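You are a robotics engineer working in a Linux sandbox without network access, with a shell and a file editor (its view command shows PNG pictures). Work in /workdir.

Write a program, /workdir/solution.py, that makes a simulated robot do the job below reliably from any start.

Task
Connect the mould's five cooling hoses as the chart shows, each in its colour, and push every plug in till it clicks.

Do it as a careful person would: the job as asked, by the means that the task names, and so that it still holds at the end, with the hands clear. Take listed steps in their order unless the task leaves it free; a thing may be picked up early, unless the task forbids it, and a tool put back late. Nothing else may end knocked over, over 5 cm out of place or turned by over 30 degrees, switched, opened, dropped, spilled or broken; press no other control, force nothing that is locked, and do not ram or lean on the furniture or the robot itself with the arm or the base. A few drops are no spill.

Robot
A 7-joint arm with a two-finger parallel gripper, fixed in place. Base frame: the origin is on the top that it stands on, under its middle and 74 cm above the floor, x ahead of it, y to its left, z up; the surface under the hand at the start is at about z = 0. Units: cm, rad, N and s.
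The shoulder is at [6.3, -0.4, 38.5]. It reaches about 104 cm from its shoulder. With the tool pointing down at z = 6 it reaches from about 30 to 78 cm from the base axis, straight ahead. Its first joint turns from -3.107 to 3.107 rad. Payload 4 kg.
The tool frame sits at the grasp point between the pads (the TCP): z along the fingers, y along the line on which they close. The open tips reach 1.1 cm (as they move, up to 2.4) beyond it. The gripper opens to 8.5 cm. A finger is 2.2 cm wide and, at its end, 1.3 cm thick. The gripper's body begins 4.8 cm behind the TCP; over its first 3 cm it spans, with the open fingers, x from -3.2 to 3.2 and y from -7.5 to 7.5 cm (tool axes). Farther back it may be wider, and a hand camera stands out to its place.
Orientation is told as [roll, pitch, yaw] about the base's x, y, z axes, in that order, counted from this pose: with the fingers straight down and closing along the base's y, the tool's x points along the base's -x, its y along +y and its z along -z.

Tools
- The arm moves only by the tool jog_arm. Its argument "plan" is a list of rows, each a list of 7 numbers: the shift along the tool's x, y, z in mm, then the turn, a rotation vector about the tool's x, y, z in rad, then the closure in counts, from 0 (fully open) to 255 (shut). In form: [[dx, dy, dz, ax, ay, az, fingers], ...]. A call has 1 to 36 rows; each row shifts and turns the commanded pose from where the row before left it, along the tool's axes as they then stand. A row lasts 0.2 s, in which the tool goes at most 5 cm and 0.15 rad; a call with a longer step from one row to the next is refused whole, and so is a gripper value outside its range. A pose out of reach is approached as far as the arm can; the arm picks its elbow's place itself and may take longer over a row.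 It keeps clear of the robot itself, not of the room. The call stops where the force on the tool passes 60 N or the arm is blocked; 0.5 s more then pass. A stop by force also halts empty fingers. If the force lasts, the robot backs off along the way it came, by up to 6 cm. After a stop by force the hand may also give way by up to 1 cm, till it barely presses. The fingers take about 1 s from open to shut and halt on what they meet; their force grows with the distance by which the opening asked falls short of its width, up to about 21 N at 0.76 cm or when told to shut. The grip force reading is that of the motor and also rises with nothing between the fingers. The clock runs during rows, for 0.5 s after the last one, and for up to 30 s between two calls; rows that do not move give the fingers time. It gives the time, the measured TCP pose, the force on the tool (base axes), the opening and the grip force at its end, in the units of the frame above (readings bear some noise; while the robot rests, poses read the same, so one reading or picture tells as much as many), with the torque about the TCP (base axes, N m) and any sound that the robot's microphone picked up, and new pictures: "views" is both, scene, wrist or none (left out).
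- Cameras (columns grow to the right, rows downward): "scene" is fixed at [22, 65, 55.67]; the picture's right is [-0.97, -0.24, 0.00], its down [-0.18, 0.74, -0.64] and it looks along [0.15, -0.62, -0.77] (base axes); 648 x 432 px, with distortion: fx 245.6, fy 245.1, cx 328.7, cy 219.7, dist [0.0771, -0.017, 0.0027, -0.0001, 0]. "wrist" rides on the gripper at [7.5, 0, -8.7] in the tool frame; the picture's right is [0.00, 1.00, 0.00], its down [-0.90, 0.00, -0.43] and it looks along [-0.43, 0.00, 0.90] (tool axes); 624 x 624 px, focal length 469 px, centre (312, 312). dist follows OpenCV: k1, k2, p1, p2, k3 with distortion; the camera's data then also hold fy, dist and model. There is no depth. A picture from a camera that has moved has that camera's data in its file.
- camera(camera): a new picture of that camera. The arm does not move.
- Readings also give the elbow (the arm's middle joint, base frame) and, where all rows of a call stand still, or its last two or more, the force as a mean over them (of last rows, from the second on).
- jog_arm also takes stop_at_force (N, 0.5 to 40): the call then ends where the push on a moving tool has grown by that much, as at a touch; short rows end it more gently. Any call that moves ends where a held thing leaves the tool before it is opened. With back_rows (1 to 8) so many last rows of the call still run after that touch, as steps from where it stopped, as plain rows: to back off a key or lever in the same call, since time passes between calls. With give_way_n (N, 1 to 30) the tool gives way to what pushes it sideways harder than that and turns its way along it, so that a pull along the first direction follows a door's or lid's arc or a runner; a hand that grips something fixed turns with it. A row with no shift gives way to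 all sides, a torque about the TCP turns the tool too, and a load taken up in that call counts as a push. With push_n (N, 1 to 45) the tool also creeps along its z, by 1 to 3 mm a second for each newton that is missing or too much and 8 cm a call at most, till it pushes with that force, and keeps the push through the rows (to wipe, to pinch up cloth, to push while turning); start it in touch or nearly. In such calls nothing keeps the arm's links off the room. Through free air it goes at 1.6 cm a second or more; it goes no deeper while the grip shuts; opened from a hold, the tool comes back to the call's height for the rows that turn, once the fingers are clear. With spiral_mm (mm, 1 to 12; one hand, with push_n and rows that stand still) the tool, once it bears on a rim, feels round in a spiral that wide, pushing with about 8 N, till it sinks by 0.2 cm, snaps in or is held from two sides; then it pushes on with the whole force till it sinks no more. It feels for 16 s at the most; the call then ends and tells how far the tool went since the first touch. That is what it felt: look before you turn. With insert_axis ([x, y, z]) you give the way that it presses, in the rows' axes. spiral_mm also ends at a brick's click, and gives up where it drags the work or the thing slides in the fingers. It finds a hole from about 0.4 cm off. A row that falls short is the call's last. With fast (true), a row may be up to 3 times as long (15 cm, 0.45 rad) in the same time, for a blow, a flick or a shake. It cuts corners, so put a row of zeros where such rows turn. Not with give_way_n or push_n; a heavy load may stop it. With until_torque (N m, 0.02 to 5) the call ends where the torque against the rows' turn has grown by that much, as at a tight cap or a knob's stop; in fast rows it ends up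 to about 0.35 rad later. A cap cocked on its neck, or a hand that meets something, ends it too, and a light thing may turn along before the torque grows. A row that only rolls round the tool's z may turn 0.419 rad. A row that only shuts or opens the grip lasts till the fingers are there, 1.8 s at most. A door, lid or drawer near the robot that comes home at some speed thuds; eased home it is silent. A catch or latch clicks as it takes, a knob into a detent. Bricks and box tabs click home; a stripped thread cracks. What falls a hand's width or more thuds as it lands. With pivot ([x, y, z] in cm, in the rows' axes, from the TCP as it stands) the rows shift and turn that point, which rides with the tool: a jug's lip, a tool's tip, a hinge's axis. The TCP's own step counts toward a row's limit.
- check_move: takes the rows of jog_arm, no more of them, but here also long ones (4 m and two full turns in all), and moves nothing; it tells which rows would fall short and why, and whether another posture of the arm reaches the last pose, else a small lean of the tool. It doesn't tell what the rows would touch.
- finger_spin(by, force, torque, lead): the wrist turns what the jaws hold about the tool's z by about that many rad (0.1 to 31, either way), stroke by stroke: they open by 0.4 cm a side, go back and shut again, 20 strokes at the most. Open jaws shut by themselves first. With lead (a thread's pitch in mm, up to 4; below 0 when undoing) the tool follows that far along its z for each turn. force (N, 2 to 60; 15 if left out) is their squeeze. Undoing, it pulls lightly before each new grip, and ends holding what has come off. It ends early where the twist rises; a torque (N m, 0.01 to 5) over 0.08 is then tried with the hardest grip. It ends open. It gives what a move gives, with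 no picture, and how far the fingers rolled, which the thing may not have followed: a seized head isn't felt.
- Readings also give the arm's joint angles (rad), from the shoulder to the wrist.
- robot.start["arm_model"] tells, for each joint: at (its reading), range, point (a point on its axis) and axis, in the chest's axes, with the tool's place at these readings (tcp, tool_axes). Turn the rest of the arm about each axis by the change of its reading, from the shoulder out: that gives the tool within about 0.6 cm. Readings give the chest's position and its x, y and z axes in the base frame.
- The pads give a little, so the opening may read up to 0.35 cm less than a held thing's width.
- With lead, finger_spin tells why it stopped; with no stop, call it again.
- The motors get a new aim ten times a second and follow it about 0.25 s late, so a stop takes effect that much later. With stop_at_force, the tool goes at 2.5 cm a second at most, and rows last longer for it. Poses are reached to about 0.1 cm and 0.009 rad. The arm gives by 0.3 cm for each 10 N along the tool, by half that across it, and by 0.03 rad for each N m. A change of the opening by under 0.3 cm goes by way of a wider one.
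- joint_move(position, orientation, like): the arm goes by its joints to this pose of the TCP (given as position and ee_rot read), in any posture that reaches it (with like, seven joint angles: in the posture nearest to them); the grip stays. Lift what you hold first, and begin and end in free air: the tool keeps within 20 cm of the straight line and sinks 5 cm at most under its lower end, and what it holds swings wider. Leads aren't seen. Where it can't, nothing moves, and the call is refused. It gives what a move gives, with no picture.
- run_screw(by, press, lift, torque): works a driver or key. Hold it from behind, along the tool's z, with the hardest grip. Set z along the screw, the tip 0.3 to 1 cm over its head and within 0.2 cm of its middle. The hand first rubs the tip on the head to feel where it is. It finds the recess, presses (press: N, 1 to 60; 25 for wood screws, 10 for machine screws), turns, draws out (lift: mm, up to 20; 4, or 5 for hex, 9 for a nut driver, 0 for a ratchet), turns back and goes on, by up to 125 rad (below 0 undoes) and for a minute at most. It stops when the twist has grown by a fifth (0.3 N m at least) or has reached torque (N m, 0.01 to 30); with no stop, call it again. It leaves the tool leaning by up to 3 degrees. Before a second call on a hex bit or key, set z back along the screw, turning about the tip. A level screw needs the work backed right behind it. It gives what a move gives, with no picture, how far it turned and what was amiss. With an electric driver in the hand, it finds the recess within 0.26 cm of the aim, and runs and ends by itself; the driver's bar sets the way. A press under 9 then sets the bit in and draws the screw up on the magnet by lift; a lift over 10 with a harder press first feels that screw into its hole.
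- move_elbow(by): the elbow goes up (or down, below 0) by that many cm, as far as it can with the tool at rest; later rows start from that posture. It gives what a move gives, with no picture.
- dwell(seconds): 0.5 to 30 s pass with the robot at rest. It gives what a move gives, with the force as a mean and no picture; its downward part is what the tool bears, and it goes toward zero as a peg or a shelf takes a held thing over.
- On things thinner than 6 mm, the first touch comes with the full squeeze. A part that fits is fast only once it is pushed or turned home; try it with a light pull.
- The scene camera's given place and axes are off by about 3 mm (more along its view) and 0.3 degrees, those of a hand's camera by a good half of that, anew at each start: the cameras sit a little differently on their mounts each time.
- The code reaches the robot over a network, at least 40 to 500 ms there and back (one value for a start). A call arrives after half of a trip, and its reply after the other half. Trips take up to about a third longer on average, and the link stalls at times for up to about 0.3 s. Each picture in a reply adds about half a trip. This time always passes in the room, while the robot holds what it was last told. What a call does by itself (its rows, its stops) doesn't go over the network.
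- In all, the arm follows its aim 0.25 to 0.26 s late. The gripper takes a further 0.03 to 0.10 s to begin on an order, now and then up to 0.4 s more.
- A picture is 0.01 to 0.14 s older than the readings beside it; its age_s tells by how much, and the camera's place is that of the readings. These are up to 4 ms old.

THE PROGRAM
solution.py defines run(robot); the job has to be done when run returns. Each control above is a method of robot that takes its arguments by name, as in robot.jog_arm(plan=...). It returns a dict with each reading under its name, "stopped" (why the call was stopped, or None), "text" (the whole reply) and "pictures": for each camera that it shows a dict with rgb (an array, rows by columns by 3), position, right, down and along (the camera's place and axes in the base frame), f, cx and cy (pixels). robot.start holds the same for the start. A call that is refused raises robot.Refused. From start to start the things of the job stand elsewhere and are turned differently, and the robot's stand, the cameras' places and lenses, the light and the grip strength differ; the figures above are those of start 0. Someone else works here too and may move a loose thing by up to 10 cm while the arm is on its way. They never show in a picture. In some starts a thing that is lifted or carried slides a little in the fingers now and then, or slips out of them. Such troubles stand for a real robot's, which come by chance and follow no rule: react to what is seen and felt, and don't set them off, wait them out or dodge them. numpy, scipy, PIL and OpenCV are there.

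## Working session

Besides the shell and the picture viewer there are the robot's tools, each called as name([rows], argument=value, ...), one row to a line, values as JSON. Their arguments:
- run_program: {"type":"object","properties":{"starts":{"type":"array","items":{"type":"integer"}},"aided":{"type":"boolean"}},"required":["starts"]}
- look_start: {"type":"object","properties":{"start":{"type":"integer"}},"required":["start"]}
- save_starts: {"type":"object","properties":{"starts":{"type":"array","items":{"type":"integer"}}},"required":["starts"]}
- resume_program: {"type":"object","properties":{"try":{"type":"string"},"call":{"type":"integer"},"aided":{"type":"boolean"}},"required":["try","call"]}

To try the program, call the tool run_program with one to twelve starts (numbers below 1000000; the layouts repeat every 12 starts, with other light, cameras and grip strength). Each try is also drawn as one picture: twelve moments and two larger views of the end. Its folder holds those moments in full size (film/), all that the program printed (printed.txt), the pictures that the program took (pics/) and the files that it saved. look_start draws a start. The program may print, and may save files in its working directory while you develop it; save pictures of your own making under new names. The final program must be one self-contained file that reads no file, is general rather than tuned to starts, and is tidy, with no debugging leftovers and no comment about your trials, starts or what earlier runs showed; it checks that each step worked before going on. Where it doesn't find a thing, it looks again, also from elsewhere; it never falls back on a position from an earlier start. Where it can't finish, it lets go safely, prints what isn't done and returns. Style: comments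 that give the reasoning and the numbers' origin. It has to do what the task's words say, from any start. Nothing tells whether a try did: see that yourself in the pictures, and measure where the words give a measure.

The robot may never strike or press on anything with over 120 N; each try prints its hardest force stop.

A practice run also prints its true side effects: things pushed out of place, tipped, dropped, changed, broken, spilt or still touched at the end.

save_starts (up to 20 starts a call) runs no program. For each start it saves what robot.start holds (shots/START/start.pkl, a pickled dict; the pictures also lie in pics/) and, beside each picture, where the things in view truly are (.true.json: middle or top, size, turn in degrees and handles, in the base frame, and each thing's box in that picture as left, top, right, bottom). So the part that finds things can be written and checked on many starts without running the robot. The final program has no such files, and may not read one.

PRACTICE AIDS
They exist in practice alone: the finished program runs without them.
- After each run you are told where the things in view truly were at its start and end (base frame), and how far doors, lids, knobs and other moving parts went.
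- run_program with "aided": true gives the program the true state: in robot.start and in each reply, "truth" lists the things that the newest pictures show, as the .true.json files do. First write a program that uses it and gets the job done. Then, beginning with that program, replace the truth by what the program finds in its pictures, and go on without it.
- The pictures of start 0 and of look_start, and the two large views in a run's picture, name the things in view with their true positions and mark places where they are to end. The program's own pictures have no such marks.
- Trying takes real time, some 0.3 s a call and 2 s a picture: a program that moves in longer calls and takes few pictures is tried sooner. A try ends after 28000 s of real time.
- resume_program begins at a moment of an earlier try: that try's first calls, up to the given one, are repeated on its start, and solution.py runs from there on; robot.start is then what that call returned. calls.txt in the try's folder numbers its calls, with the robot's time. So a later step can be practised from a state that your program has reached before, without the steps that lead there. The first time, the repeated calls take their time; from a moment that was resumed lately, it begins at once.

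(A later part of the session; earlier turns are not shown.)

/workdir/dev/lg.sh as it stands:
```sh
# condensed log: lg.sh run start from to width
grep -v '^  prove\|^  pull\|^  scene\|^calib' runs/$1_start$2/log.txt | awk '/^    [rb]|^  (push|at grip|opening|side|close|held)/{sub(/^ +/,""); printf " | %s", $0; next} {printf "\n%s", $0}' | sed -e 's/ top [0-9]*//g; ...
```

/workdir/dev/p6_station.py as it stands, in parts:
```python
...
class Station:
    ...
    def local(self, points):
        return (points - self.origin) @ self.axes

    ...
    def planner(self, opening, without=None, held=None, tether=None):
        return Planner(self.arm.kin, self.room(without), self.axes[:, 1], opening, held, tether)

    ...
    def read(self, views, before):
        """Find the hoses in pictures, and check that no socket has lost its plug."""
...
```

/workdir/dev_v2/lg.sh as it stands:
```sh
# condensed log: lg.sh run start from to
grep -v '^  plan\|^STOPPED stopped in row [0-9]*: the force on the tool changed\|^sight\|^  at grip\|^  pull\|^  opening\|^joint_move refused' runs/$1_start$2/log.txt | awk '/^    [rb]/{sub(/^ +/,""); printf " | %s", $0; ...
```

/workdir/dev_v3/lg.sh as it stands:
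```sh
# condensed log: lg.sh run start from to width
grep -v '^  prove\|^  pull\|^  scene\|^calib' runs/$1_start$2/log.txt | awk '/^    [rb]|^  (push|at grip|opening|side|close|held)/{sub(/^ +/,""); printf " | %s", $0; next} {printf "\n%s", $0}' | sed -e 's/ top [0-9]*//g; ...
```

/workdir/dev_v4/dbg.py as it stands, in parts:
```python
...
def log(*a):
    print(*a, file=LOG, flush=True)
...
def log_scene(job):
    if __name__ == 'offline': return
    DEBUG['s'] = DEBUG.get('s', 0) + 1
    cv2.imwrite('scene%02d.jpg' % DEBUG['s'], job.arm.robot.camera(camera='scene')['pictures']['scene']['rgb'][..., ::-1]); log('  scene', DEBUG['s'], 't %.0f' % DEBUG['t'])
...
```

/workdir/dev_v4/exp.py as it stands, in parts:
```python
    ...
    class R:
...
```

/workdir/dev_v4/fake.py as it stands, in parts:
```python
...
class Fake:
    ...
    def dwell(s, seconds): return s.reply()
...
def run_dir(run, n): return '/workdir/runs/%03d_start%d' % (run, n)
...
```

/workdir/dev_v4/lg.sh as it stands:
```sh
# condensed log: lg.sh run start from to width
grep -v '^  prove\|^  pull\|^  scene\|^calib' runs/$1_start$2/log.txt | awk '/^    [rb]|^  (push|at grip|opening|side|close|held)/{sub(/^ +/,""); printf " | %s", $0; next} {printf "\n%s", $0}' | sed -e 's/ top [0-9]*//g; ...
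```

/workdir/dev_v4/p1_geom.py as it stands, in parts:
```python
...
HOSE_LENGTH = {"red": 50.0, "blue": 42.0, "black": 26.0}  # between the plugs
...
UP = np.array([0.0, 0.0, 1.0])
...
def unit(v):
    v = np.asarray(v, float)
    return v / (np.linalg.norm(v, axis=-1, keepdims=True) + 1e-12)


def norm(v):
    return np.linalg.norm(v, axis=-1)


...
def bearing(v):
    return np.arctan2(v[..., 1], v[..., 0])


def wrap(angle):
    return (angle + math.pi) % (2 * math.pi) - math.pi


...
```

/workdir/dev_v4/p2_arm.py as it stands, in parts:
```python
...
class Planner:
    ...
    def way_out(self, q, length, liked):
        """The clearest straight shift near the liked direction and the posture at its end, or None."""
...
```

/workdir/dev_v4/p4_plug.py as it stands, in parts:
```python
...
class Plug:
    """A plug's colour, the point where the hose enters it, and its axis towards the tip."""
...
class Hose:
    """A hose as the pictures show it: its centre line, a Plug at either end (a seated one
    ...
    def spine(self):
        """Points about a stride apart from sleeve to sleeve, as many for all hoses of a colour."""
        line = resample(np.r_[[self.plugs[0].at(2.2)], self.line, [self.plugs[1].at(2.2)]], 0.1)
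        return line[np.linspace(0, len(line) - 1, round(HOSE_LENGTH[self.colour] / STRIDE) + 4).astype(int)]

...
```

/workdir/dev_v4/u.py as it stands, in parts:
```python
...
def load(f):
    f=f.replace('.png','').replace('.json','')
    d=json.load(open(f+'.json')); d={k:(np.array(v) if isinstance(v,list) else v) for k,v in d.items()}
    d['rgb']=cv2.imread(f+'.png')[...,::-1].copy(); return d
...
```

```bash
cd /workdir; sh dev/lg.sh 031 47 1 80 400
```

```text
survey 1 7 views t 60 | red 0.14 [20 11 1] 0.90 [-35 10 1] 0.88 | red 0.39 shown 0.94 [-28 14 1] 0.87 [27 21 0] 0.00 | blue 0.22 [-15 22 1] 0.86 [3 -12 3] 0.54 | blue 0.15 [-35 24 1] 0.84 [12 24 1] 0.86 | black 0.27 [-24 8 1] 0.78 [7 7 1] 0.70
 shift blue price 1.8 0.5 turn 68 rise 20 [0.31 9.81 8.19] -> [-20.17 20.02 2.99]
SHIFT blue | at grip [-0.01 -0.04 0.07] None | opening 0.59
survey 2 4 views t 129 | red 0.13 [-35 10 1] 0.86 [20 11 1] 0.91 | red 0.28 [-27 11 1] 0.64 [26 21 1] 0.64 | blue 0.18 [3 14 2] 0.88 [-12 11 1] 0.83 | blue 0.15 [-35 24 1] 0.83 [12 24 1] 0.89 | black 0.23 [-24 8 1] 0.73 [7 7 1] 0.66
CONNECT blue 0 B price 4.8 risk 0.7 lean 45 | close score 0.86 moved [0.07 -0. 0.04] [-0.01 0. 0.01] | at grip [-0.08 -0.02 0.04] None | opening 1.48 | side 105 fall 40 | held score 0.90 moved [0.13 0.13 0.09] [0.01 -0.02 -0.01] | push 9 [0.05 0.01 -0.85] False | push 20 [0.09 0.07 -1.53] snap True | push 10 [0.09 0.06 -1.53] True
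survey 3 4 views t 216 | red 0.13 [20 11 1] 0.93 [-35 10 1] 0.87 | red 0.27 [-27 11 1] 0.64 [26 21 1] 0.65 | blue 0.18 [-12 12 1] 0.81 [3 13 2] 0.90 | blue 0.21 B [-4 24 1] 0.76 | black 0.26 [-24 8 1] 0.66 [7 7 1] 0.67
CONNECT blue 1 3 price 1.7 risk 0.1 lean 45 | close score 0.85 moved [0.07 -0.03 0.01] [-0. -0. 0.] | at grip [-0.1 -0.02 -0.05] None | opening 1.47 | side 90 fall 180 | held score 0.78 moved [1.04 0.01 1.01] [-0. -0.01 0. ] 
TROUBLE the plug has slid in the fingers
survey 4 4 views t 294 | red 0.15 [20 11 1] 0.92 [-35 10 1] 0.87 | red 0.31 [26 21 1] 0.56 [-27 11 1] 0.63 | blue 0.18 [3 13 2] 0.85 [-12 12 1] 0.82 | blue 0.19 B [-2 24 1] 0.77 | black 0.29 [-24 8 1] 0.58 [7 7 1] 0.72
CONNECT blue 1 3 price 5.0 risk 3.5 lean 35 | close score 0.78 moved [0.07 -0.01 -0.05] [-0.02 0.01 0.02] | at grip [0.01 0. -0.05] None | opening 1.5 | side 90 fall 180 | held score 0.94 moved [-0.04 -0.02 0.06] [-0. -0.02 0. ] | push 9 [0.05 0.09 -0.81] False | push 20 [0.06 0.1 -1.42] snap True | push 10 [0.06 0.08 -1.42] True
survey 5 4 views t 377 | red 0.20 [-35 10 1] 0.87 [20 11 1] 0.61 | red 0.45 shown 0.97 [-27 11 1] 0.65 [26 21 1] 0.00 | blue 0.24 3 B | blue 0.17 [3 14 2] 0.87 [-12 12 1] 0.86 | black 0.24 [-24 8 1] 0.75 [7 7 1] 0.66
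CONNECT red 1 5 price 6.7 risk 2.5 lean 25 | close score 0.91 moved [0.02 -0.03 0.13] [-0.01 -0.01 0.02] | at grip [-0.03 0.04 0.05] None | opening 1.46 | side 75 fall 154 | held score 0.93 moved [0.04 -0. -0.11] [0. 0. -0.] | push 9 [0.01 0.03 -0.08] True | push 9 [0.06 0.2 -0.09] True | push 9 [0. -0.22 -0.74] False | push 20 [0.05 -0.13 -1.44] snap True | push 10 [0.03 -0.17 -1.44] True
survey 6 4 views t 478 | red 0.36 shown 0.94 [-27 11 1] 0.87 [25 21 1] 0.34 | red 0.17 5 [-40 11 1] 0.86 | blue 0.27 B 3 | blue 0.17 [-12 12 1] 0.86 [3 14 1] 0.86 | black 0.29 [-24 8 1] 0.74 [7 7 2] 0.45
CONNECT red 1 D price 1.3 risk 0.2 lean 45 | close score 0.92 moved [0.16 0.01 -0.25] [-0.03 -0. 0.03] | at grip [-0.05 -0. -0.01] None | opening 1.45 | side 90 fall 0 | held score 0.92 moved [-0.05 0.03 0.36] [0.05 -0.01 -0.05] | push 9 [0.05 -0.03 -0.78] False | push 20 [0.11 0.1 -1.44] snap True | push 10 [0.1 0.05 -1.44] True
survey 7 4 views t 558 | red 0.41 D 5 | red 0.21 [26 21 1] 0.67 [-27 11 1] 0.87 | blue 0.31 3 B | blue 0.20 [3 14 2] 0.85 [-12 12 1] 0.86 | black 0.24 [-24 8 1] 0.72 [7 7 1] 0.69
CONNECT red 1 C price 4.3 risk 1.9 lean 35 | close score 0.89 moved [0.05 -0. -0.03] [-0.01 -0.01 0.01] | at grip [0.02 -0.01 0.03] None | opening 1.48 | side 90 fall 19 | held score 0.87 moved [0.01 0.02 0.22] [0. -0.01 -0. ] | push 9 [0.07 0.11 -0.8 ] False | push 20 [0.09 0.14 -1.45] snap True | push 10 [0.09 0.11 -1.45] True
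survey 8 4 views t 641 | red 0.39 D 5 | red 0.17 C [14 18 1] 0.89 | blue 0.30 3 B | blue 0.18 [-13 9 1] 0.85 [4 15 2] 0.86 | black 0.31 [-24 8 1] 0.76 [7 7 2] 0.44
CONNECT red 1 2 price 2.3 risk 0.4 lean 45 | close score 0.94 moved [-0.02 0.01 -0.01] [0.01 -0. -0.01] | at grip [0.06 0.06 0.03] None | opening 1.5
HEARD thud at 670.6 | side 90 fall 170 | held score 0.81 moved [-0.07 0.02 -0.03] [0. 0.01 -0. ] | push 9 [0.12 0.05 -0.82] False | push 20 [0.1 0.09 -1.42] snap True | push 10 [0.1 0.09 -1.43] True
survey 9 4 views t 716 | red 0.28 5 D | red 0.23 2 C | blue 0.35 B 3 | blue 0.16 [-13 9 1] 0.86 [10 20 1] 0.90 | black 0.30 [-24 8 1] 0.75 [7 7 3] 0.44
CONNECT blue 0 A price 5.2 risk 2.3 lean 35 | close score 0.92 moved [-0. -0.04 0.06] [-0.01 -0.01 0.02] | at grip [0.02 -0.03 0.04] None | opening 1.49 | side 90 fall 32 | held score 0.80 moved [0. 0.04 -0.04] [0. 0.03 -0. ] | push 9 [0.13 -0.09 -0.78] False | push 20 [0.09 -0.01 -1.43] snap True | push 10 [0.08 -0.03 -1.44] True
STOPPED the arm was blocked; the commanded pose is now the measured one at 802.3
GIVING UP the arm stopped: the arm was blocked
END ['2', '3', '5', 'A', 'B', 'C', 'D']
```

```bash
cd /workdir; tail -n 14 runs/031_start47/calls.txt | cut -c1-330; ls runs/031_start47/*.jpg | tail -8; tail -n 12 runs/031_start47/log.txt | cut -c1-200; cat dev/mont.py
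```

```text
380 781.7 s jog_arm
381 783.6 s jog_arm
382 786.0 s jog_arm
383 786.1 s camera
384 787.5 s jog_arm
385 788.9 s jog_arm
386 790.7 s jog_arm
387 790.8 s camera
388 793.2 s joint_move
389 795.0 s joint_move
390 798.2 s jog_arm
391 798.4 s camera
392 800.5 s joint_move
393 802.3 s joint_move
runs/031_start47/survey02.jpg
runs/031_start47/survey03.jpg
runs/031_start47/survey04.jpg
runs/031_start47/survey05.jpg
runs/031_start47/survey06.jpg
runs/031_start47/survey07.jpg
runs/031_start47/survey08.jpg
runs/031_start47/survey09.jpg
  opening 1.49
  side 90 fall 32
  held score 0.80 moved [ 0.    0.04 -0.04] [ 0.    0.03 -0.  ] 
  push 9 [ 0.13 -0.09 -0.78]  False
  push 20 [ 0.09 -0.01 -1.43] snap True
  pull [ 0.08 -0.05 -1.44]  stopped in row 6: the force on the tool changed by as much as was asked; the commanded pose now lies on the row's line, as far along as the tool got
  push 10 [ 0.08 -0.03 -1.44]  True
  scene 14 t 786
  scene 15 t 791
STOPPED the arm was blocked; the commanded pose is now the measured one at 802.3
GIVING UP the arm stopped: the arm was blocked
END ['2', '3', '5', 'A', 'B', 'C', 'D'] cpu 99
import sys,cv2,numpy as np
out=sys.argv[1]; cols=int(sys.argv[2]); size=int(sys.argv[3]); ims=[]
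for f in sys.argv[4:]:
    im=cv2.imread(f); h,w=im.shape[:2]; im=cv2.resize(im,(size,int(size*h/w)),interpolation=cv2.INTER_AREA)
    cv2.putText(im,f.split('/')[-1][:14],(4,16),0,0.5,(0,255,255),1); ims.append(im)
H=max(i.shape[0] for i in ims); ims=[np.pad(i,((0,H-i.shape[0]),(0,0),(0,0))) for i in ims]
while len(ims)%cols: ims.append(np.zeros_like(ims[0]))
cv2.imwrite(out,np.vstack([np.hstack(ims[i:i+cols]) for i in range(0,len(ims),cols)]))
```

View /workdir/runs/031_start47/film.png

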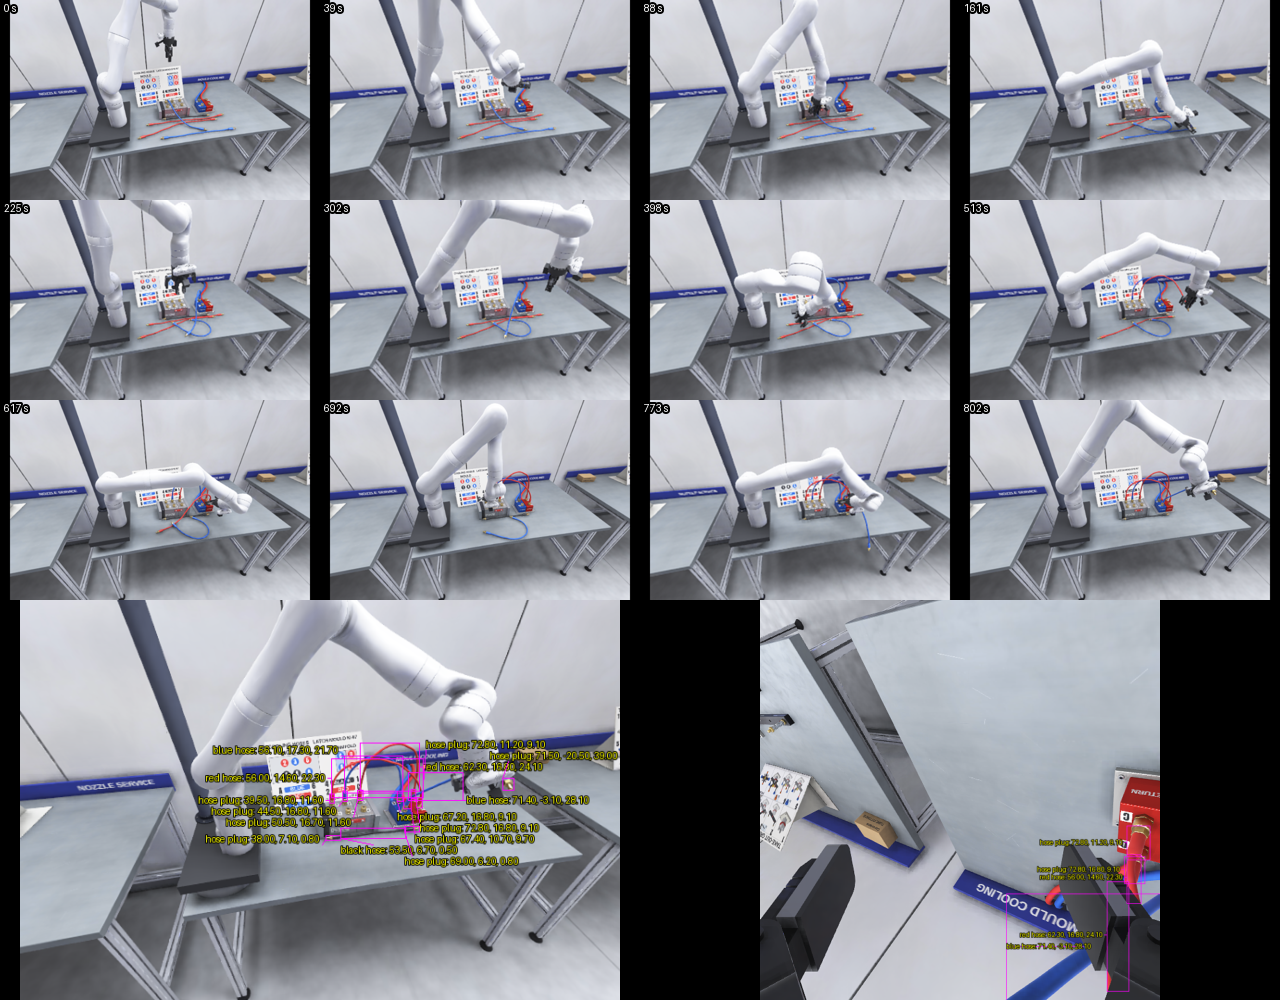

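```bash
cd /workdir/runs/031_start47; ls pics | tail -8; ls film; python3 - <<'EOF'
import cv2, numpy as np, glob
a=[cv2.imread('scene14.jpg'), cv2.imread('scene15.jpg')]
print(a[0].shape)
ims=[cv2.resize(i[60:360,150:550],None,fx=2,fy=2,interpolation=cv2.INTER_CUBIC) for i in a]
f=sorted(glob.glob('film/*'))
b=[cv2.imread(x) for x in f if 'scene' in x or True]
print(f, b[0].shape)
w=sorted(glob.glob('pics/*wrist.png'), key=lambda s:int(s[5:].split('_')[0]))[-2:]
c=[cv2.resize(cv2.imread(x),(800,800))[100:700] for x in w]
cv2.imwrite('/workdir/v/a.jpg', np.vstack([np.hstack(ims), np.hstack(c)]))
EOF
```

```text
417_wrist.json
417_wrist.png
426_scene.json
426_scene.png
430_scene.json
430_scene.png
434_wrist.json
434_wrist.png
00_0s.png
01_39s.png
02_88s.png
03_161s.png
04_225s.png
05_302s.png
06_398s.png
07_513s.png
08_617s.png
09_692s.png
10_773s.png
11_802s.png
(432, 648, 3)
['film/00_0s.png', 'film/01_39s.png', 'film/02_88s.png', 'film/03_161s.png', 'film/04_225s.png', 'film/05_302s.png', 'film/06_398s.png', 'film/07_513s.png', 'film/08_617s.png', 'film/09_692s.png', 'film/10_773s.png', 'film/11_802s.png'] (400, 640, 3)
```

View /workdir/v/a.jpg

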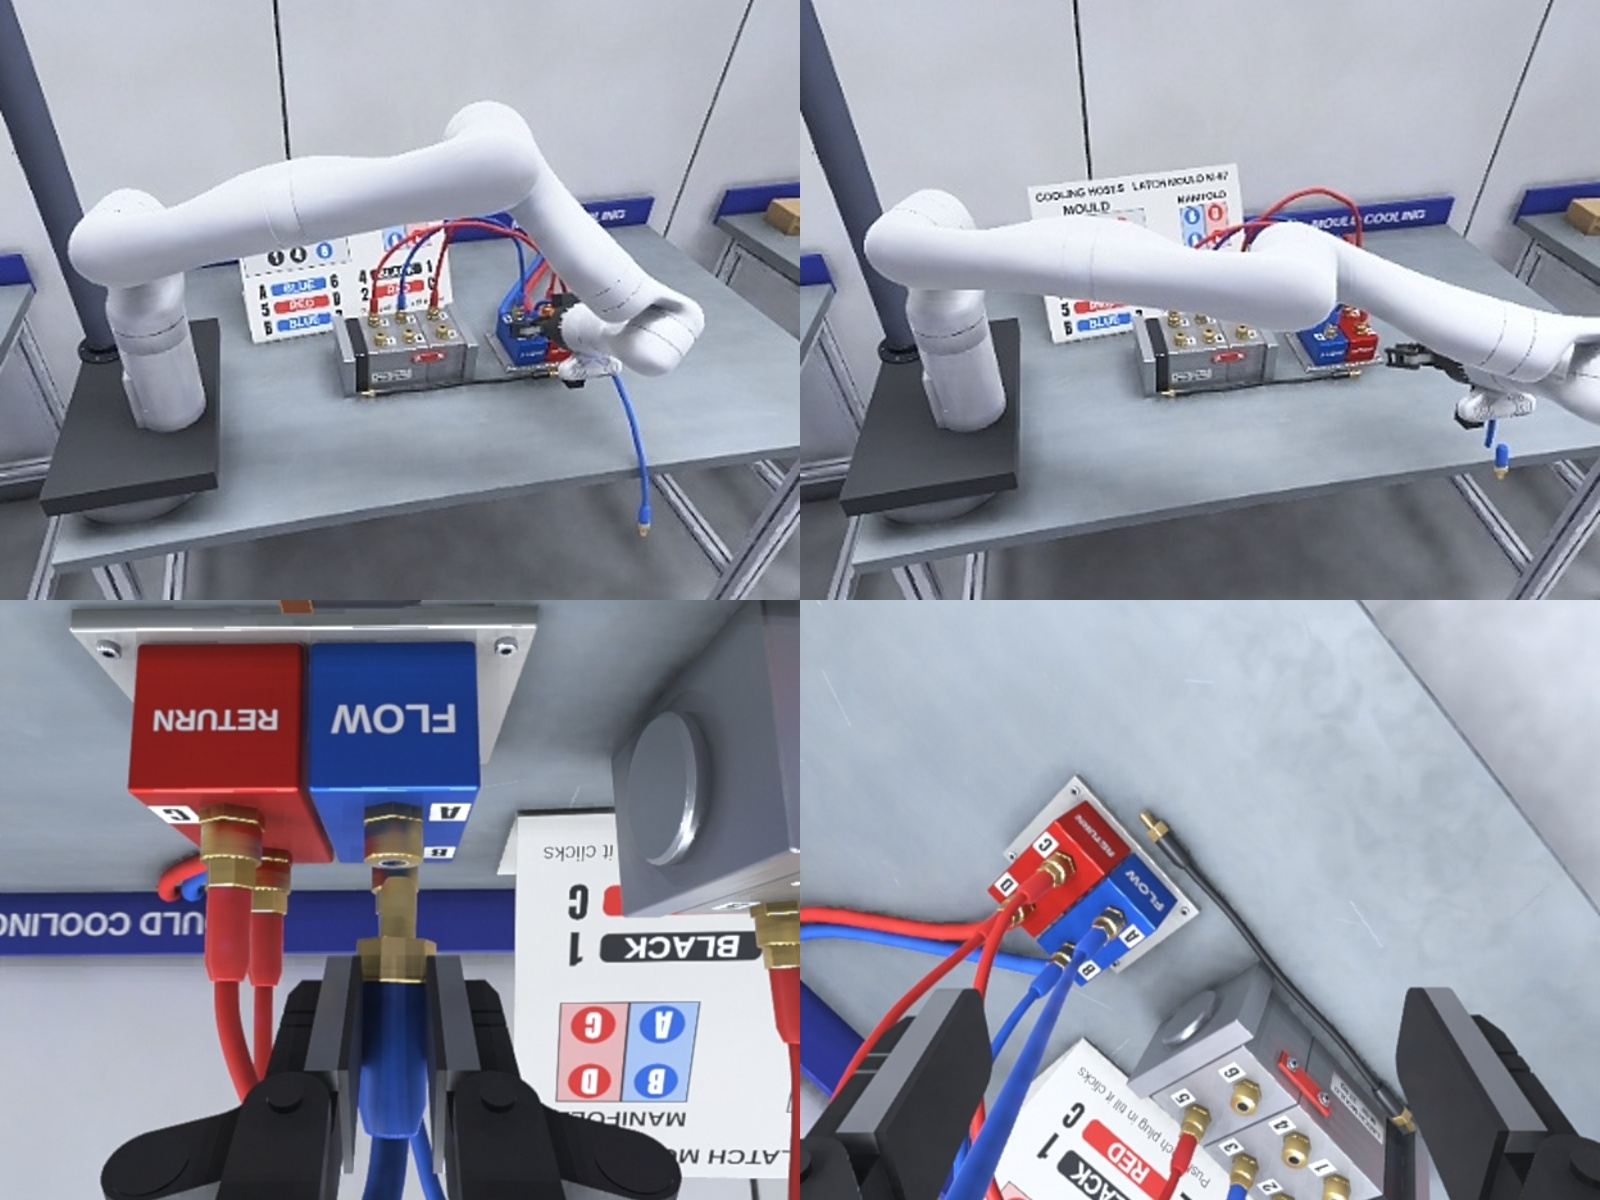

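```bash
cd /workdir/runs; python3 - <<'EOF'
import cv2, numpy as np
a=[cv2.imread('031_start38/survey%02d.jpg'%k)[:480] for k in (6,7,8)]+[cv2.imread('031_start47/survey09.jpg')[:480]]
cv2.imwrite('/workdir/v/a.jpg', np.vstack(a))
EOF
```

```text
(no output)
```

View /workdir/v/a.jpg

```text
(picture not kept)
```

```bash
cd /workdir/runs/031_start38; awk '$2>530 && $2<612' calls.txt | tr '\n' ';'; ls film; cd ../031_start46; sh -c 'cd /workdir; sh dev/lg.sh 031 46 1 30 700' | grep -A1 "0\.[0-9]*\] True | push 9.*True | push 9.*True | push 9" | cut -c1-700; grep calibrate log.txt
```

```text
281 532.0 s jog_arm;282 533.3 s jog_arm;283 537.5 s jog_arm;284 540.0 s joint_move;285 540.9 s joint_move;286 545.0 s jog_arm;287 546.2 s jog_arm;288 547.6 s jog_arm;289 550.1 s joint_move;290 551.9 s joint_move;291 553.5 s jog_arm;292 553.6 s camera;293 556.5 s joint_move;294 558.3 s joint_move;295 558.4 s camera;296 560.9 s joint_move;297 562.8 s joint_move;298 562.9 s camera;299 565.6 s joint_move;300 567.4 s joint_move;301 567.5 s camera;302 576.1 s jog_arm;303 577.9 s joint_move;304 580.2 s jog_arm;305 582.8 s jog_arm;306 583.8 s jog_arm;307 585.2 s jog_arm;308 589.9 s jog_arm;309 591.3 s joint_move;310 592.6 s joint_move;311 594.1 s joint_move;312 598.7 s jog_arm;313 599.9 s jog_arm;314 601.3 s jog_arm;315 603.1 s joint_move;316 604.5 s joint_move;317 606.0 s joint_move;318 607.0 s joint_move;319 608.5 s jog_arm;320 608.6 s camera;321 611.3 s joint_move;00_0s.png
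01_69s.png
02_110s.png
03_188s.png
04_279s.png
05_409s.png
06_524s.png
07_650s.png
08_774s.png
09_965s.png
10_1192s.png
11_1449s.png
CONNECT red 1 5 price 2.5 risk 0.1 lean 45 | close score 0.94 moved [-0.07 0.06 -0.04] [-0. -0.01 0. ] | at grip [-0.16 0.03 -0.03] None | opening 1.48 | side 60 fall 145 | held score 0.79 moved [-0.14 0.08 0.01] [0. 0.01 -0. ] | push 9 [0. 0.07 0.03] True | push 9 [0.09 -0.13 0.02] True | push 9 [0.06 0.2 0.03] True | push 9 [-0.13 -0.48 0. ] True | push 9 [0.25 0.27 0.02] True | push 9 [-0.24 -0.54 0.04] True | push 9 [0.32 0.49 0.03] True
TROUBLE the plug didn't find socket 5
--
CONNECT red 1 5 price 3.5 risk 0.5 lean 45 | close score 0.94 moved [-0.03 0.03 -0.05] [0. -0. -0.] | at grip [-0.01 -0.05 -0.01] None | opening 1.49 | side 75 fall 147 | held score 0.81 moved [-0.11 0.13 0.06] [0. 0.01 -0. ] | push 9 [0.17 -0. -0.06] True | push 9 [0.01 -0.06 -0.08] True | push 9 [0.13 0.12 -0.05] True | push 9 [0.01 -0.45 -0.05] True | push 9 [0.11 0.38 -0.05] True | push 9 [-0.21 -0.75 -0.07] True | push 9 [0.23 0.76 -0.07] True
TROUBLE the plug didn't find socket 5
--
CONNECT red 1 2 price 1.7 risk 0.1 lean 45 | close score 0.94 moved [-0.03 -0.01 -0.01] [0. -0. -0.] | at grip [0.01 0.06 0.04] None | opening 1.51 | side 90 fall 170 | held score 0.80 moved [-0.03 0.15 -0. ] [0. 0. -0.] | push 9 [0.11 -0.12 -0.07] True | push 9 [0.16 -0.23 -0.07] True | push 9 [0.1 0.47 -0.05] True | push 9 [0.03 -0.49 -0.07] True | push 9 [0.05 0.36 -0.07] True | push 9 [0.01 -0.77 -0.05] True | push 9 [0.03 0.61 -0.08] True
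TROUBLE the plug didn't find socket 2
calibrate 42 42 rms 0.19 err [ 0.01 -0.03 -0.14] [-0.63 -0.31  3.07] dz 0.03
```

View /workdir/runs/031_start41/film.png

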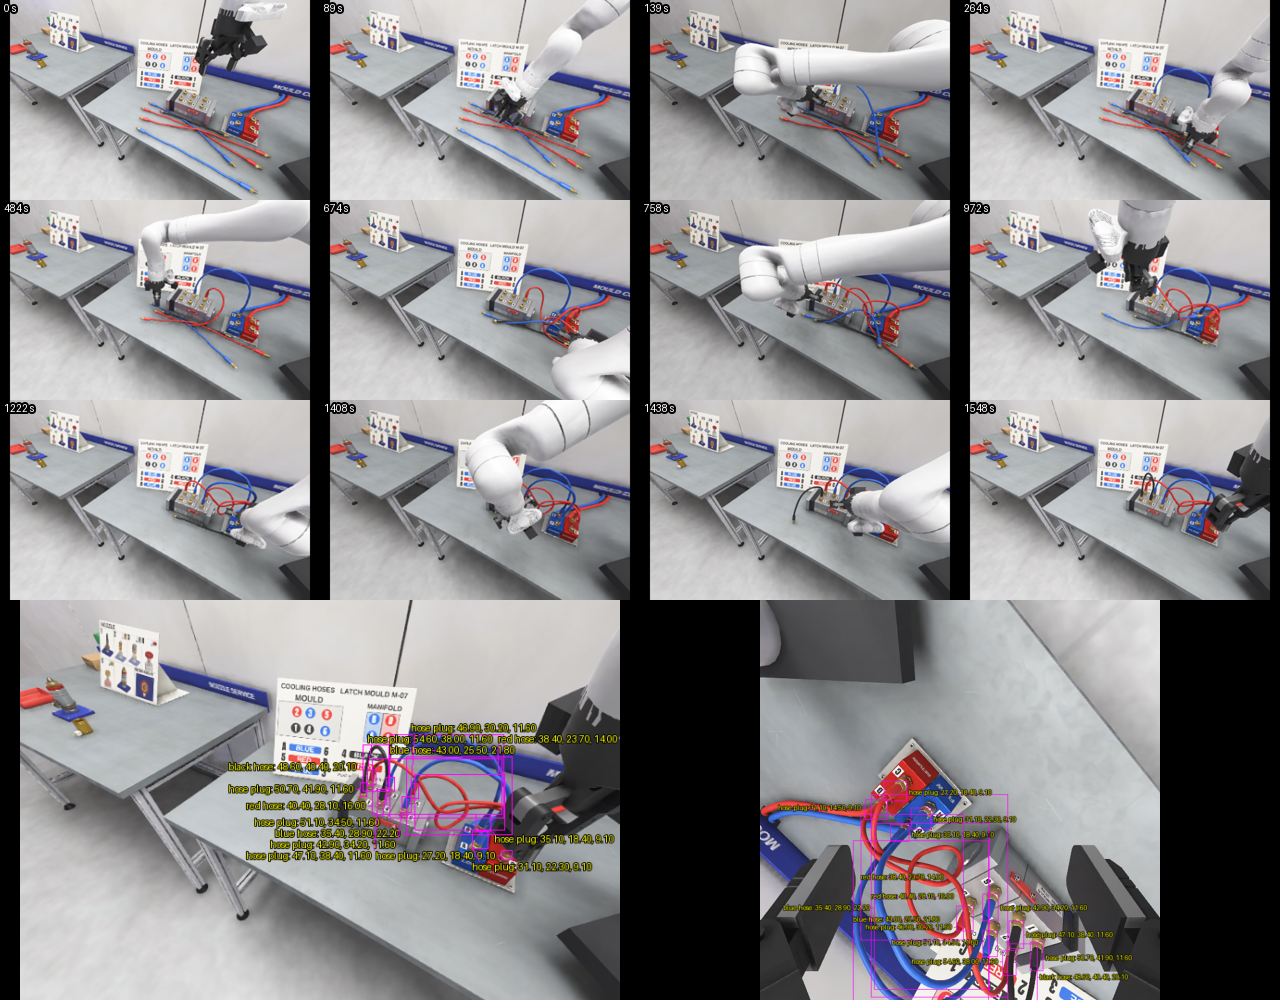

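```bash
cd /workdir; export OMP_NUM_THREADS=1; cat dev/off.py; cat dev/t16.py; cat > dev/t20.py <<'EOF'
exec(open('/workdir/dev/fake.py').read())
d = pickle.load(open(run_dir(31, 46) + '/survey01.pkl', 'rb'))
print({k: v.round(2).tolist() for k, v in d['sockets'].items()})
EOF
python3 dev/t20.py; grep "^  held\|^  push 9\|^  pull" runs/031_start46/log.txt | cut -c1-70 | awk '/held/{printf "\n"} {printf "%s;", $0}' | sed 's/  */ /g; s/stopped in[^;]*//g' | cut -c1-220
```

```text
import glob, os, json, types
__name__ = 'offline'
for f in ['p1_geom.py', 'dbg.py'] + sorted(glob.glob('/workdir/dev/p[2-9]*.py')):
    exec(compile(open(os.path.join('/workdir/dev', f)).read(), f, 'exec'))
def loadpic(f):
    f = f.replace('.png', '').replace('.json', '')
    d = json.load(open(f + '.json')); d = {k: (np.array(v) if isinstance(v, list) else v) for k, v in d.items()}
    d['rgb'] = cv2.imread(f + '.png')[..., ::-1].copy(); return d
def start_of(n):
    s = pickle.load(open(f'/workdir/shots/{n}/start.pkl', 'rb')); a = Arm(types.SimpleNamespace(start=s))
    return a, Mount(a, s['pictures']['wrist'])
def survey_dir(n): return glob.glob(f'/workdir/runs/00[89]_start{n}')[0]
def survey_pics(n): return [loadpic(f) for f in sorted(glob.glob(survey_dir(n) + '/pics/*wrist.png'))[1:]]
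def save(name, ims, cols):
    ims = list(ims)
    while len(ims) % cols: ims.append(np.zeros_like(ims[0]))
    cv2.imwrite('/workdir/v/' + name, np.vstack([np.hstack(ims[i:i + cols]) for i in range(0, len(ims), cols)])[..., ::-1])
STA = pickle.load(open('/workdir/dev/station.pkl', 'rb'))
def blocks_of(n):
    mo = STA[n][1]; Rm = spin(UP * mo[2]); o = np.r_[mo[:2], 0]; r = Room(); r.boxes = r.boxes[:1]
    r.add(o + Rm @ [0.7, 0, 4.15], (11.7, 5.8, 4.15), mo[2]); r.add(o + Rm @ [-25, 0, 2.9], (5.6, 5, 2.9), mo[2]); return r.boxes
def true_plugs(T):
    out = []
    for t in T:
        if t['name'].endswith(' hose'):
            for e in np.unique(np.array(t['corners']), axis=0):
                c = [np.array(x['centre']) for x in T if x['name'] == 'hose plug']
                c = sorted(c, key=lambda x: abs(norm(x - e) - 2.5))
                if c and abs(norm(c[0] - e) - 2.5) < 0.2: out.append(Plug(t['name'].split()[0], c[0] - 2.7 * unit(c[0] - e), c[0] - e))
    return out
def draw(v, hoses, size=480):
    im = (np.clip(v.rgb, 0, 1) * 255).astype(np.uint8).copy()
    for i, h in enumerate(hoses):
        col = [(0, 255, 0), (255, 255, 0), (255, 0, 255), (0, 255, 255), (255, 255, 255)][i % 5]
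        cv2.polylines(im, [np.int32(v.project(h.line) * 8)], False, col, 1, cv2.LINE_AA, 3)
        for p in h.plugs: cv2.arrowedLine(im, *[tuple(map(int, x)) for x in v.project(p.at(np.array([0, 5.4])))], col, 1, cv2.LINE_AA, tipLength=.3)
    return cv2.resize(im, (size, size), interpolation=cv2.INTER_AREA)
def check(hoses, TT, tol=.5):
    T = []
    for tt in TT:
        for q in true_plugs(tt):
            if all(q.apart(x) > .3 for x in T): T.append(q)
    pl = [p for h in hoses for p in h.plugs]
    for q in T:
        p = min(pl, key=lambda p: p.apart(q))
        if p.apart(q) > tol: print('  OFF', q.colour, q.at(2.7), p.colour, '%.2f' % p.score, p.at(2.7) - q.at(2.7), '%.0f deg' % np.degrees(np.arccos(min(1, p.axis @ q.axis))))
    C = [(t['name'][:-5], np.array(t['centre'])) for tt in TT for t in tt if t['name'].endswith(' hose')]
    print('  ', [(h.colour, round(float(h.price), 2), [round(float(p.score), 2) for p in h.plugs], round(float(min(norm(resample(h.line, .2) - c).min() for k, c in C if k == h.colour)), 2)) for h in hoses])
exec(open('/workdir/dev/fake.py').read())
import sys
# t16.py run start k u v z half : crops round a point from close/held k (negative: survey -k)
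run, n = int(sys.argv[1]), int(sys.argv[2]); job = job_at(run, n, 1); st = job.station; ims = []
at = st.world([float(x) for x in sys.argv[4:7]]); half = float(sys.argv[7])
for k in map(int, sys.argv[3].split(',')):
    f = run_dir(run, n) + '/survey%02d.pkl' % -k if k < 0 else glob.glob(run_dir(run, n) + '/[ch]*%02d.pkl' % k)[0]
    d = pickle.load(open(f, 'rb'))
    for v in views_at(run, n, d, st.mount, st.blocks.boxes):
        c = v.project(at); h = half * v.f / v.depth(at)
        if not (0 < c[0] < 624 and 0 < c[1] < 624): continue
        s = 200 / h; ims.append(cv2.warpAffine(loadpic(v.file)['rgb'], np.array([[s, 0, 200 - s * c[0]], [0, s, 200 - s * c[1]]]), (400, 400), flags=cv2.INTER_CUBIC))
save('a.jpg', ims[:12], min(4, len(ims)))
{'5': [54.63, -1.8, 10.33], '3': [60.63, -1.8, 10.33], '2': [65.63, -1.81, 10.33], '6': [54.64, 3.8, 10.33], '4': [60.64, 3.8, 10.33], '1': [65.64, 3.79, 10.33], 'D': [32.3, -1.77, 7.83], 'B': [37.9, -1.78, 7.83], 'C': [32.31, 3.83, 7.83], 'A': [37.91, 3.82, 7.83]}

 held score 0.79 moved [-0.14 0.08 0.01] [ 0. 0.01 -0. ] ; push 9 [0. 0.07 0.03] True; push 9 [ 0.09 -0.13 0.02] True; push 9 [0.06 0.2 0.03] True; push 9 [-0.13 -0.48 0. ] True; push 9 [0.25 0.27 0.02] True; push 9 [-0.
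 held score 0.89 moved [0.05 0.14 0.05] [ 0.01 0.01 -0.01] ; push 9 [-0.06 -0.09 -0.81] False; pull [-0.05 -0.11 -1.46] ;
 held score 0.78 moved [-0.02 0.12 0.04] [ 0. 0.01 -0. ] ; push 9 [-0.14 -0.1 -0.66] False; pull [-0.1 -0.11 -1.3 ] ;
 held score 0.81 moved [-0.11 0.13 0.06] [ 0. 0.01 -0. ] ; push 9 [ 0.17 -0. -0.06] True; push 9 [ 0.01 -0.06 -0.08] True; push 9 [ 0.13 0.12 -0.05] True; push 9 [ 0.01 -0.45 -0.05] True; push 9 [ 0.11 0.38 -0.05] True; 
 held score 0.80 moved [-0.02 0.12 -0.03] [ 0. 0.01 -0. ] ; push 9 [-0.15 -0.02 -0.76] False; pull [-0.11 -0.04 -1.46] ;
 held score 0.91 moved [ 0.01 0.14 -0.01] [ 0.02 0.01 -0.02] ; push 9 [-0.12 0.01 -0.76] False; pull [-0.09 -0.04 -1.38] ;
 held score 0.91 moved [0.09 0.14 0.04] [ 0. 0. -0.] ; push 9 [ 0.17 0.02 -0.06] True; push 9 [ 0.02 -0.3 -0.09] True; push 9 [-0.1 0.02 -0.9 ] True; pull [-0.09 -0.06 -1.51] ;
 held score 0.80 moved [-0.03 0.15 -0. ] [ 0. 0. -0.] ; push 9 [ 0.11 -0.12 -0.07] True; push 9 [ 0.16 -0.23 -0.07] True; push 9 [ 0.1 0.47 -0.05] True; push 9 [ 0.03 -0.49 -0.07] True; push 9 [ 0.05 0.36 -0.07] True; pu
 held score 0.81 moved [-0.1 0.16 0.04] [ 0. 0. -0.] ; push 9 [-0.12 -0.16 -0.82] True; pull [-0.08 -0.14 -1.41] ;
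 held score 0.84 moved [0.1 0.11 0.05] [ 0.01 0.01 -0.01] ; push 9 [-0.14 0.02 -0.84] False; pull [-0.09 -0.02 -1.47] ;
 held score 0.79 moved [ 0.01 0.12 -0.01] [-0. 0. 0.] ; push 9 [-0.12 0.03 -0.85] False; pull [-0.13 -0.03 -1.5 ] ;
 held score 0.58 moved [-0.05 0.12 -0.02] [ 0.01 0.01 -0.01] ; push 9 [-0.12 -0.03 -0.71] False; pull [-0.06 -0.05 -1.45] ;
 held score 0.54 moved [-0.05 0.17 0.13] [-0. -0.02 -0. ] ; push 9 [ 0.26 0.12 -0.05] True; push 9 [-0.08 -0.05 -0.81] False; pull [-0.12 -0.08 -1.45] ;
```

```bash
cd /workdir; export OMP_NUM_THREADS=1; cat > dev/t21.py <<'EOF'
exec(open('/workdir/dev/fake.py').read())
rows = []
for d in sorted(glob.glob('/workdir/runs/029_start*') + glob.glob('/workdir/runs/031_start*')):
    L = open(d + '/log.txt').read().split('\n'); s = 0; c = None
    for l in L:
        if l.startswith('survey'):
            s2 = int(l.split()[1])
            if c and c.get('snap'):
                A, B = (pickle.load(open(d + '/survey%02d.pkl' % k, 'rb')) for k in (s, s2)); o, ax, yaw = A['frame']; loc = lambda p: (np.asarray(p) - o) @ ax
                after = [h for h in B['hoses'] if h[1][0]['socket'] == c['name'] and not h[1][1]['socket']]
                D = pickle.load(open(d + '/close%02d.pkl' % c['k'], 'rb')); b = D['before']['back']
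                h = min(A['hoses'], key=lambda h: min(norm(p['back'] - b) for p in h[1]))
                line = h[0] if c['end'] == 0 else h[0][::-1]
                if after and c['colour'] != 'black':
                    rows.append(dict(n=int(d.split('start')[1]), name=c['name'], colour=c['colour'], side=c['side'], fall=c['fall'], line=loc(line), after=loc(after[0][0]), mouth=loc(A['sockets'][c['name']]), price=after[0][2]))
            s = s2; c = None
        if s == 0: k = 0
        if l.startswith('CONNECT'): w = l.split(); c = dict(colour=w[1], end=int(w[2]), name=w[3])
        if l.startswith(('  close', '  held')):
            k += 1
            if l.startswith('  close'): c['k'] = k
        if l.startswith('  side'): c['side'], c['fall'] = float(l.split()[1]), float(l.split()[3])
        if 'snap' in l and c: c['snap'] = 1
pickle.dump(rows, open('/workdir/dev/falls.pkl', 'wb'))
print(len(rows))
for r in rows:
    act = np.degrees(bearing(r['after'][-1] - r['mouth'])); mid = np.degrees(bearing(r['after'][len(r['after']) // 2] - r['mouth']))
    err = np.degrees(wrap(np.radians(act - r['fall'])))
    straight = norm(r['line'][-1] - r['line'][0]) / HOSE_LENGTH[r['colour']]
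    if abs(err) > 14 or abs(wrap(np.radians(act - r['side']))) < 0.9: print(r['n'], r['name'], r['colour'], 'side %.0f fall %.0f actual %.0f mid %.0f straight %.2f' % (r['side'], r['fall'], act, mid, straight), r['line'][0].round(), r['line'][-1].round(), r['after'][-1].round(), 'dist %.0f' % norm((r['line'][-1] - r['mouth'])[:2]))
EOF
python3 dev/t21.py
```

```text
94
26 2 red side 105 fall 146 actual 144 mid 155 straight 0.99 [21. 12.  1.] [-28.  19.   1.] [-26.  20.   1.] dist 40
28 2 red side 105 fall 159 actual 156 mid 147 straight 0.99 [17. 15.  1.] [-32.  12.   1.] [-31.  14.   1.] dist 41
35 A blue side 105 fall 31 actual 13 mid 5 straight 0.63 [-26.  16.   1.] [ 1. 16.  1.] [10. 10.  2.] dist 27
36 A blue side 105 fall 18 actual -31 mid -45 straight 0.59 [ 3. 16.  4.] [-19.   4.   6.] [-15.  -1.   3.] dist 4
38 2 red side 105 fall 147 actual 144 mid 154 straight 0.99 [21. 12.  1.] [-28.  19.   1.] [-25.  20.   1.] dist 40
40 2 red side 105 fall 159 actual 156 mid 146 straight 0.99 [17. 15.  1.] [-33.  12.   1.] [-31.  13.   1.] dist 41
42 6 blue side 75 fall 142 actual 165 mid -180 straight 0.99 [10. 24.  1.] [-32.  23.   1.] [-32.  10.   3.] dist 33
47 B blue side 105 fall 40 actual 58 mid 55 straight 0.99 [-32.  24.   1.] [ 9. 24.  1.] [-6. 23.  2.] dist 41
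```

```bash
cd /workdir; export OMP_NUM_THREADS=1; cat > dev/t22.py <<'EOF'
exec(open('/workdir/dev/fake.py').read())
import sys
def hoses(d, k):
    A = pickle.load(open(d + '/survey%02d.pkl' % k, 'rb')); o, ax, yaw = A['frame']
    return [Hose(h[0], [Plug(**p) for p in h[1]], *h[2:]) for h in A['hoses']], lambda p: (np.asarray(p) - o) @ ax
def state(h, loc):
    s = loc(h.spine()); return '%s[%s>%s st %.2f vmin %.0f vmax %.0f top %.0f p %.2f]' % (h.colour, s[0].round().astype(int), s[-1].round().astype(int), norm(h.line[0] - h.line[-1]) / HOSE_LENGTH[h.colour], s[:, 1].min(), s[:, 1].max(), s[:, 2].max(), h.price)
for d in sorted(sum((glob.glob('/workdir/runs/%03d_start*' % int(r)) for r in sys.argv[1:]), [])):
    s = 0; act = 'start'; prev = set()
    for l in open(d + '/log.txt'):
        if l.startswith('CONNECT'): act = ' '.join(l.split()[:4])
        if l.startswith('  shift'): sh = l.strip()
        if l.startswith('SHIFT'): act = sh
        if l.startswith('survey'):
            s = int(l.split()[1]); H, loc = hoses(d, s)
            odd = [h for h in H if not h.seated and (loc(h.spine())[:, 1].min() < 3 or norm(h.line[0] - h.line[-1]) / HOSE_LENGTH[h.colour] < 0.8 or h.line[:, 2].max() > 6) and h.price < 0.6]
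            now = {(h.colour, tuple((loc(h.spine())[[0, -1]].sum(0) // 12)[:2])) for h in odd}
            if (now - prev) or (prev and act and act.startswith('shift')): print(d[-2:], s, act, '=>', *[state(h, loc) for h in odd])
            prev = now; act = ''
EOF
python3 dev/t22.py 29 31 | sed 's/  */ /g; s/\[ /[/g' | cut -c1-230
```

```text
24 8 CONNECT red 1 C => blue[[9 21 2]>[-25 6 3] st 0.81 vmin 6 vmax 21 top 15 p 0.26]
24 10 shift black price 0.4 2.6 turn 11 rise 5 [-20.4 8.88 2.57] -> [-24.79 16.89 2.8 ] => blue[[13 21 2]>[-21 6 3] st 0.81 vmin 6 vmax 21 top 14 p 0.26]
26 9 CONNECT red 1 C => blue[[-10 9 3]>[-33 -4 3] st 0.58 vmin -4 vmax 9 top 20 p 0.32]
26 10 shift blue price 0.7 0.1 turn -16 rise 7 [-21.33 2.46 20.54] -> [-16.99 14.77 3.7 ] =>
28 7 CONNECT red 1 C => blue[[-24 14 3]>[12 8 2] st 0.80 vmin 8 vmax 14 top 14 p 0.20]
29 5 CONNECT red 1 D => red[[-31 11 2]>[-27 8 1] st 0.11 vmin 8 vmax 14 top 13 p 0.30] blue[[2 12 1]>[-32 7 2] st 0.74 vmin 7 vmax 19 top 12 p 0.27]
29 6 shift red price 1.3 0.8 turn 24 rise 5 [-8.68 14.38 11.51] -> [-11.21 23.79 11.51] => red[[-25 8 3]>[-22 10 1] st 0.12 vmin 8 vmax 18 top 14 p 0.34] blue[[1 16 1]>[-29 6 2] st 0.69 vmin 6 vmax 22 top 12 p 0.26]
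29 7 shift red price 0.7 0.2 turn -24 rise 5 [-6.05 16.62 12.86] -> [-12.03 20.32 12.86] => red[[-20 10 1]>[-26 7 3] st 0.16 vmin 7 vmax 17 top 14 p 0.35] blue[[1 16 1]>[-28 6 2] st 0.68 vmin 6 vmax 22 top 12 p 0.29]
29 10 shift red price 0.4 0.6 turn -31 rise 5 [-4.86 16.94 11.05] -> [-0.82 23.73 3.29] => red[[-17 10 1]>[-21 9 3] st 0.13 vmin 9 vmax 19 top 14 p 0.34] blue[[-26 6 2]>[2 15 1] st 0.65 vmin 6 vmax 23 top 11 p 0.30]
29 11 CONNECT red 1 C => red[[-17 10 1]>[-22 9 3] st 0.13 vmin 9 vmax 19 top 13 p 0.31] blue[[-27 6 2]>[2 15 1] st 0.67 vmin 6 vmax 22 top 11 p 0.26]
29 12 CONNECT red 1 C => blue[[3 15 1]>[-26 6 3] st 0.66 vmin 6 vmax 19 top 15 p 0.33]
29 13 shift red price 0.7 3.3 turn 34 rise 12 [-4.83 13.36 9.14] -> [-14.73 24.46 9.14] => blue[[1 19 1]>[-26 6 3] st 0.66 vmin 6 vmax 22 top 14 p 0.42]
29 14 CONNECT red 1 2 => blue[[-27 6 3]>[5 18 1] st 0.74 vmin 6 vmax 20 top 15 p 0.28]
31 9 CONNECT red 1 2 => blue[[-28 19 2]>[7 12 2] st 0.77 vmin 8 vmax 19 top 14 p 0.24]
35 1 start => blue[[-15 21 1]>[3 -11 3] st 0.83 vmin -11 vmax 21 top 10 p 0.20]
35 2 shift blue price 1.8 0.5 turn 70 rise 20 [0.27 9.75 7.95] -> [-20.2 20.01 3. ] => blue[[1 11 1]>[-11 12 1] st 0.32 vmin 11 vmax 24 top 2 p 0.19]
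35 5 CONNECT red 1 5 => blue[[-12 13 1]>[-3 15 1] st 0.25 vmin 13 vmax 31 top 1 p 0.21]
36 8 CONNECT red 1 C => blue[[-26 6 3]>[6 22 2] st 0.76 vmin 6 vmax 22 top 15 p 0.27]
36 10 shift black price 0.4 3.1 turn 11 rise 5 [-18.84 8.79 2.57] -> [-23.32 17.06 2.79] => blue[[-19 4 4]>[5 16 3] st 0.59 vmin 4 vmax 16 top 19 p 0.32]
38 7 CONNECT red 1 C => blue[[-10 8 2]>[-33 -4 3] st 0.57 vmin -4 vmax 8 top 20 p 0.29]
38 8 shift blue price 0.7 0.6 turn -14 rise 9 [-19.31 2.09 18.97] -> [-14.46 15.32 3.67] => blue[[-1 20 1]>[-25 1 9] st 0.70 vmin 1 vmax 21 top 19 p 0.34]
38 9 shift blue price 0.7 0.1 turn -48 rise 10 [-18.23 14.75 18.07] -> [-20.03 16.71 3. ] =>
40 7 CONNECT red 1 C => blue[[-24 14 3]>[12 8 2] st 0.79 vmin 8 vmax 14 top 15 p 0.21]
41 9 CONNECT red 1 D => red[[-34 18 2]>[-39 7 1] st 0.19 vmin 4 vmax 18 top 11 p 0.27] blue[[-32 8 2]>[10 10 1] st 0.91 vmin 5 vmax 10 top 7 p 0.25]
41 12 shift blue price 0.8 1.3 turn -28 rise 17 [-12.72 3.81 11.13] -> [-8.61 17.24 3.63] => blue[[21 13 1]>[-21 0 7] st 0.95 vmin -0 vmax 13 top 7 p 0.26]
41 13 shift blue price 0.5 1.3 turn -10 rise 24 [-8.53 10.13 3.56] -> [-10.62 17.65 3.51] => blue[[-20 0 8]>[20 16 1] st 0.94 vmin 0 vmax 16 top 8 p 0.26]
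42 8 CONNECT red 1 C => black[[-23 14 2]>[-2 6 3] st 0.76 vmin 6 vmax 14 top 11 p 0.33]
43 9 CONNECT red 1 2 => blue[[-23 18 3]>[9 7 2] st 0.73 vmin 5 vmax 18 top 16 p 0.26]
47 1 start => blue[[-15 21 1]>[3 -11 3] st 0.83 vmin -11 vmax 21 top 11 p 0.22]
47 2 shift blue price 1.8 0.5 turn 68 rise 20 [0.31 9.81 8.19] -> [-20.17 20.02 2.99] => blue[[3 14 2]>[-12 11 1] st 0.38 vmin 11 vmax 24 top 2 p 0.18]
```

```bash
cd /workdir/dev; export OMP_NUM_THREADS=1; cat > e9.py <<'EOF'
def go(job):
    arm, st = job.arm, job.station
    arm.closure = int(round(255 * (1 - 2.8 / 8.55)))
    log_scene(job)
    outward = -unit(arm.R[:, 2] * [1, 1, 0])
    for k in range(4):
        way = st.planner(arm.opening).way_out(arm.q, 8, UP + 0.3 * outward)
        arm.line(arm.p + way[0], step=1.0, stop_at_force=4)
        r = arm.robot.dwell(seconds=1.0)
        print(k, way[0] @ st.axes, st.local(arm.p), r['wrist_force'], arm.stopped, arm.heard)
        log_scene(job)
        if arm.stopped: break
EOF
python3 exp.py 31 47 9 e9.py
```

```text
(no output)
```

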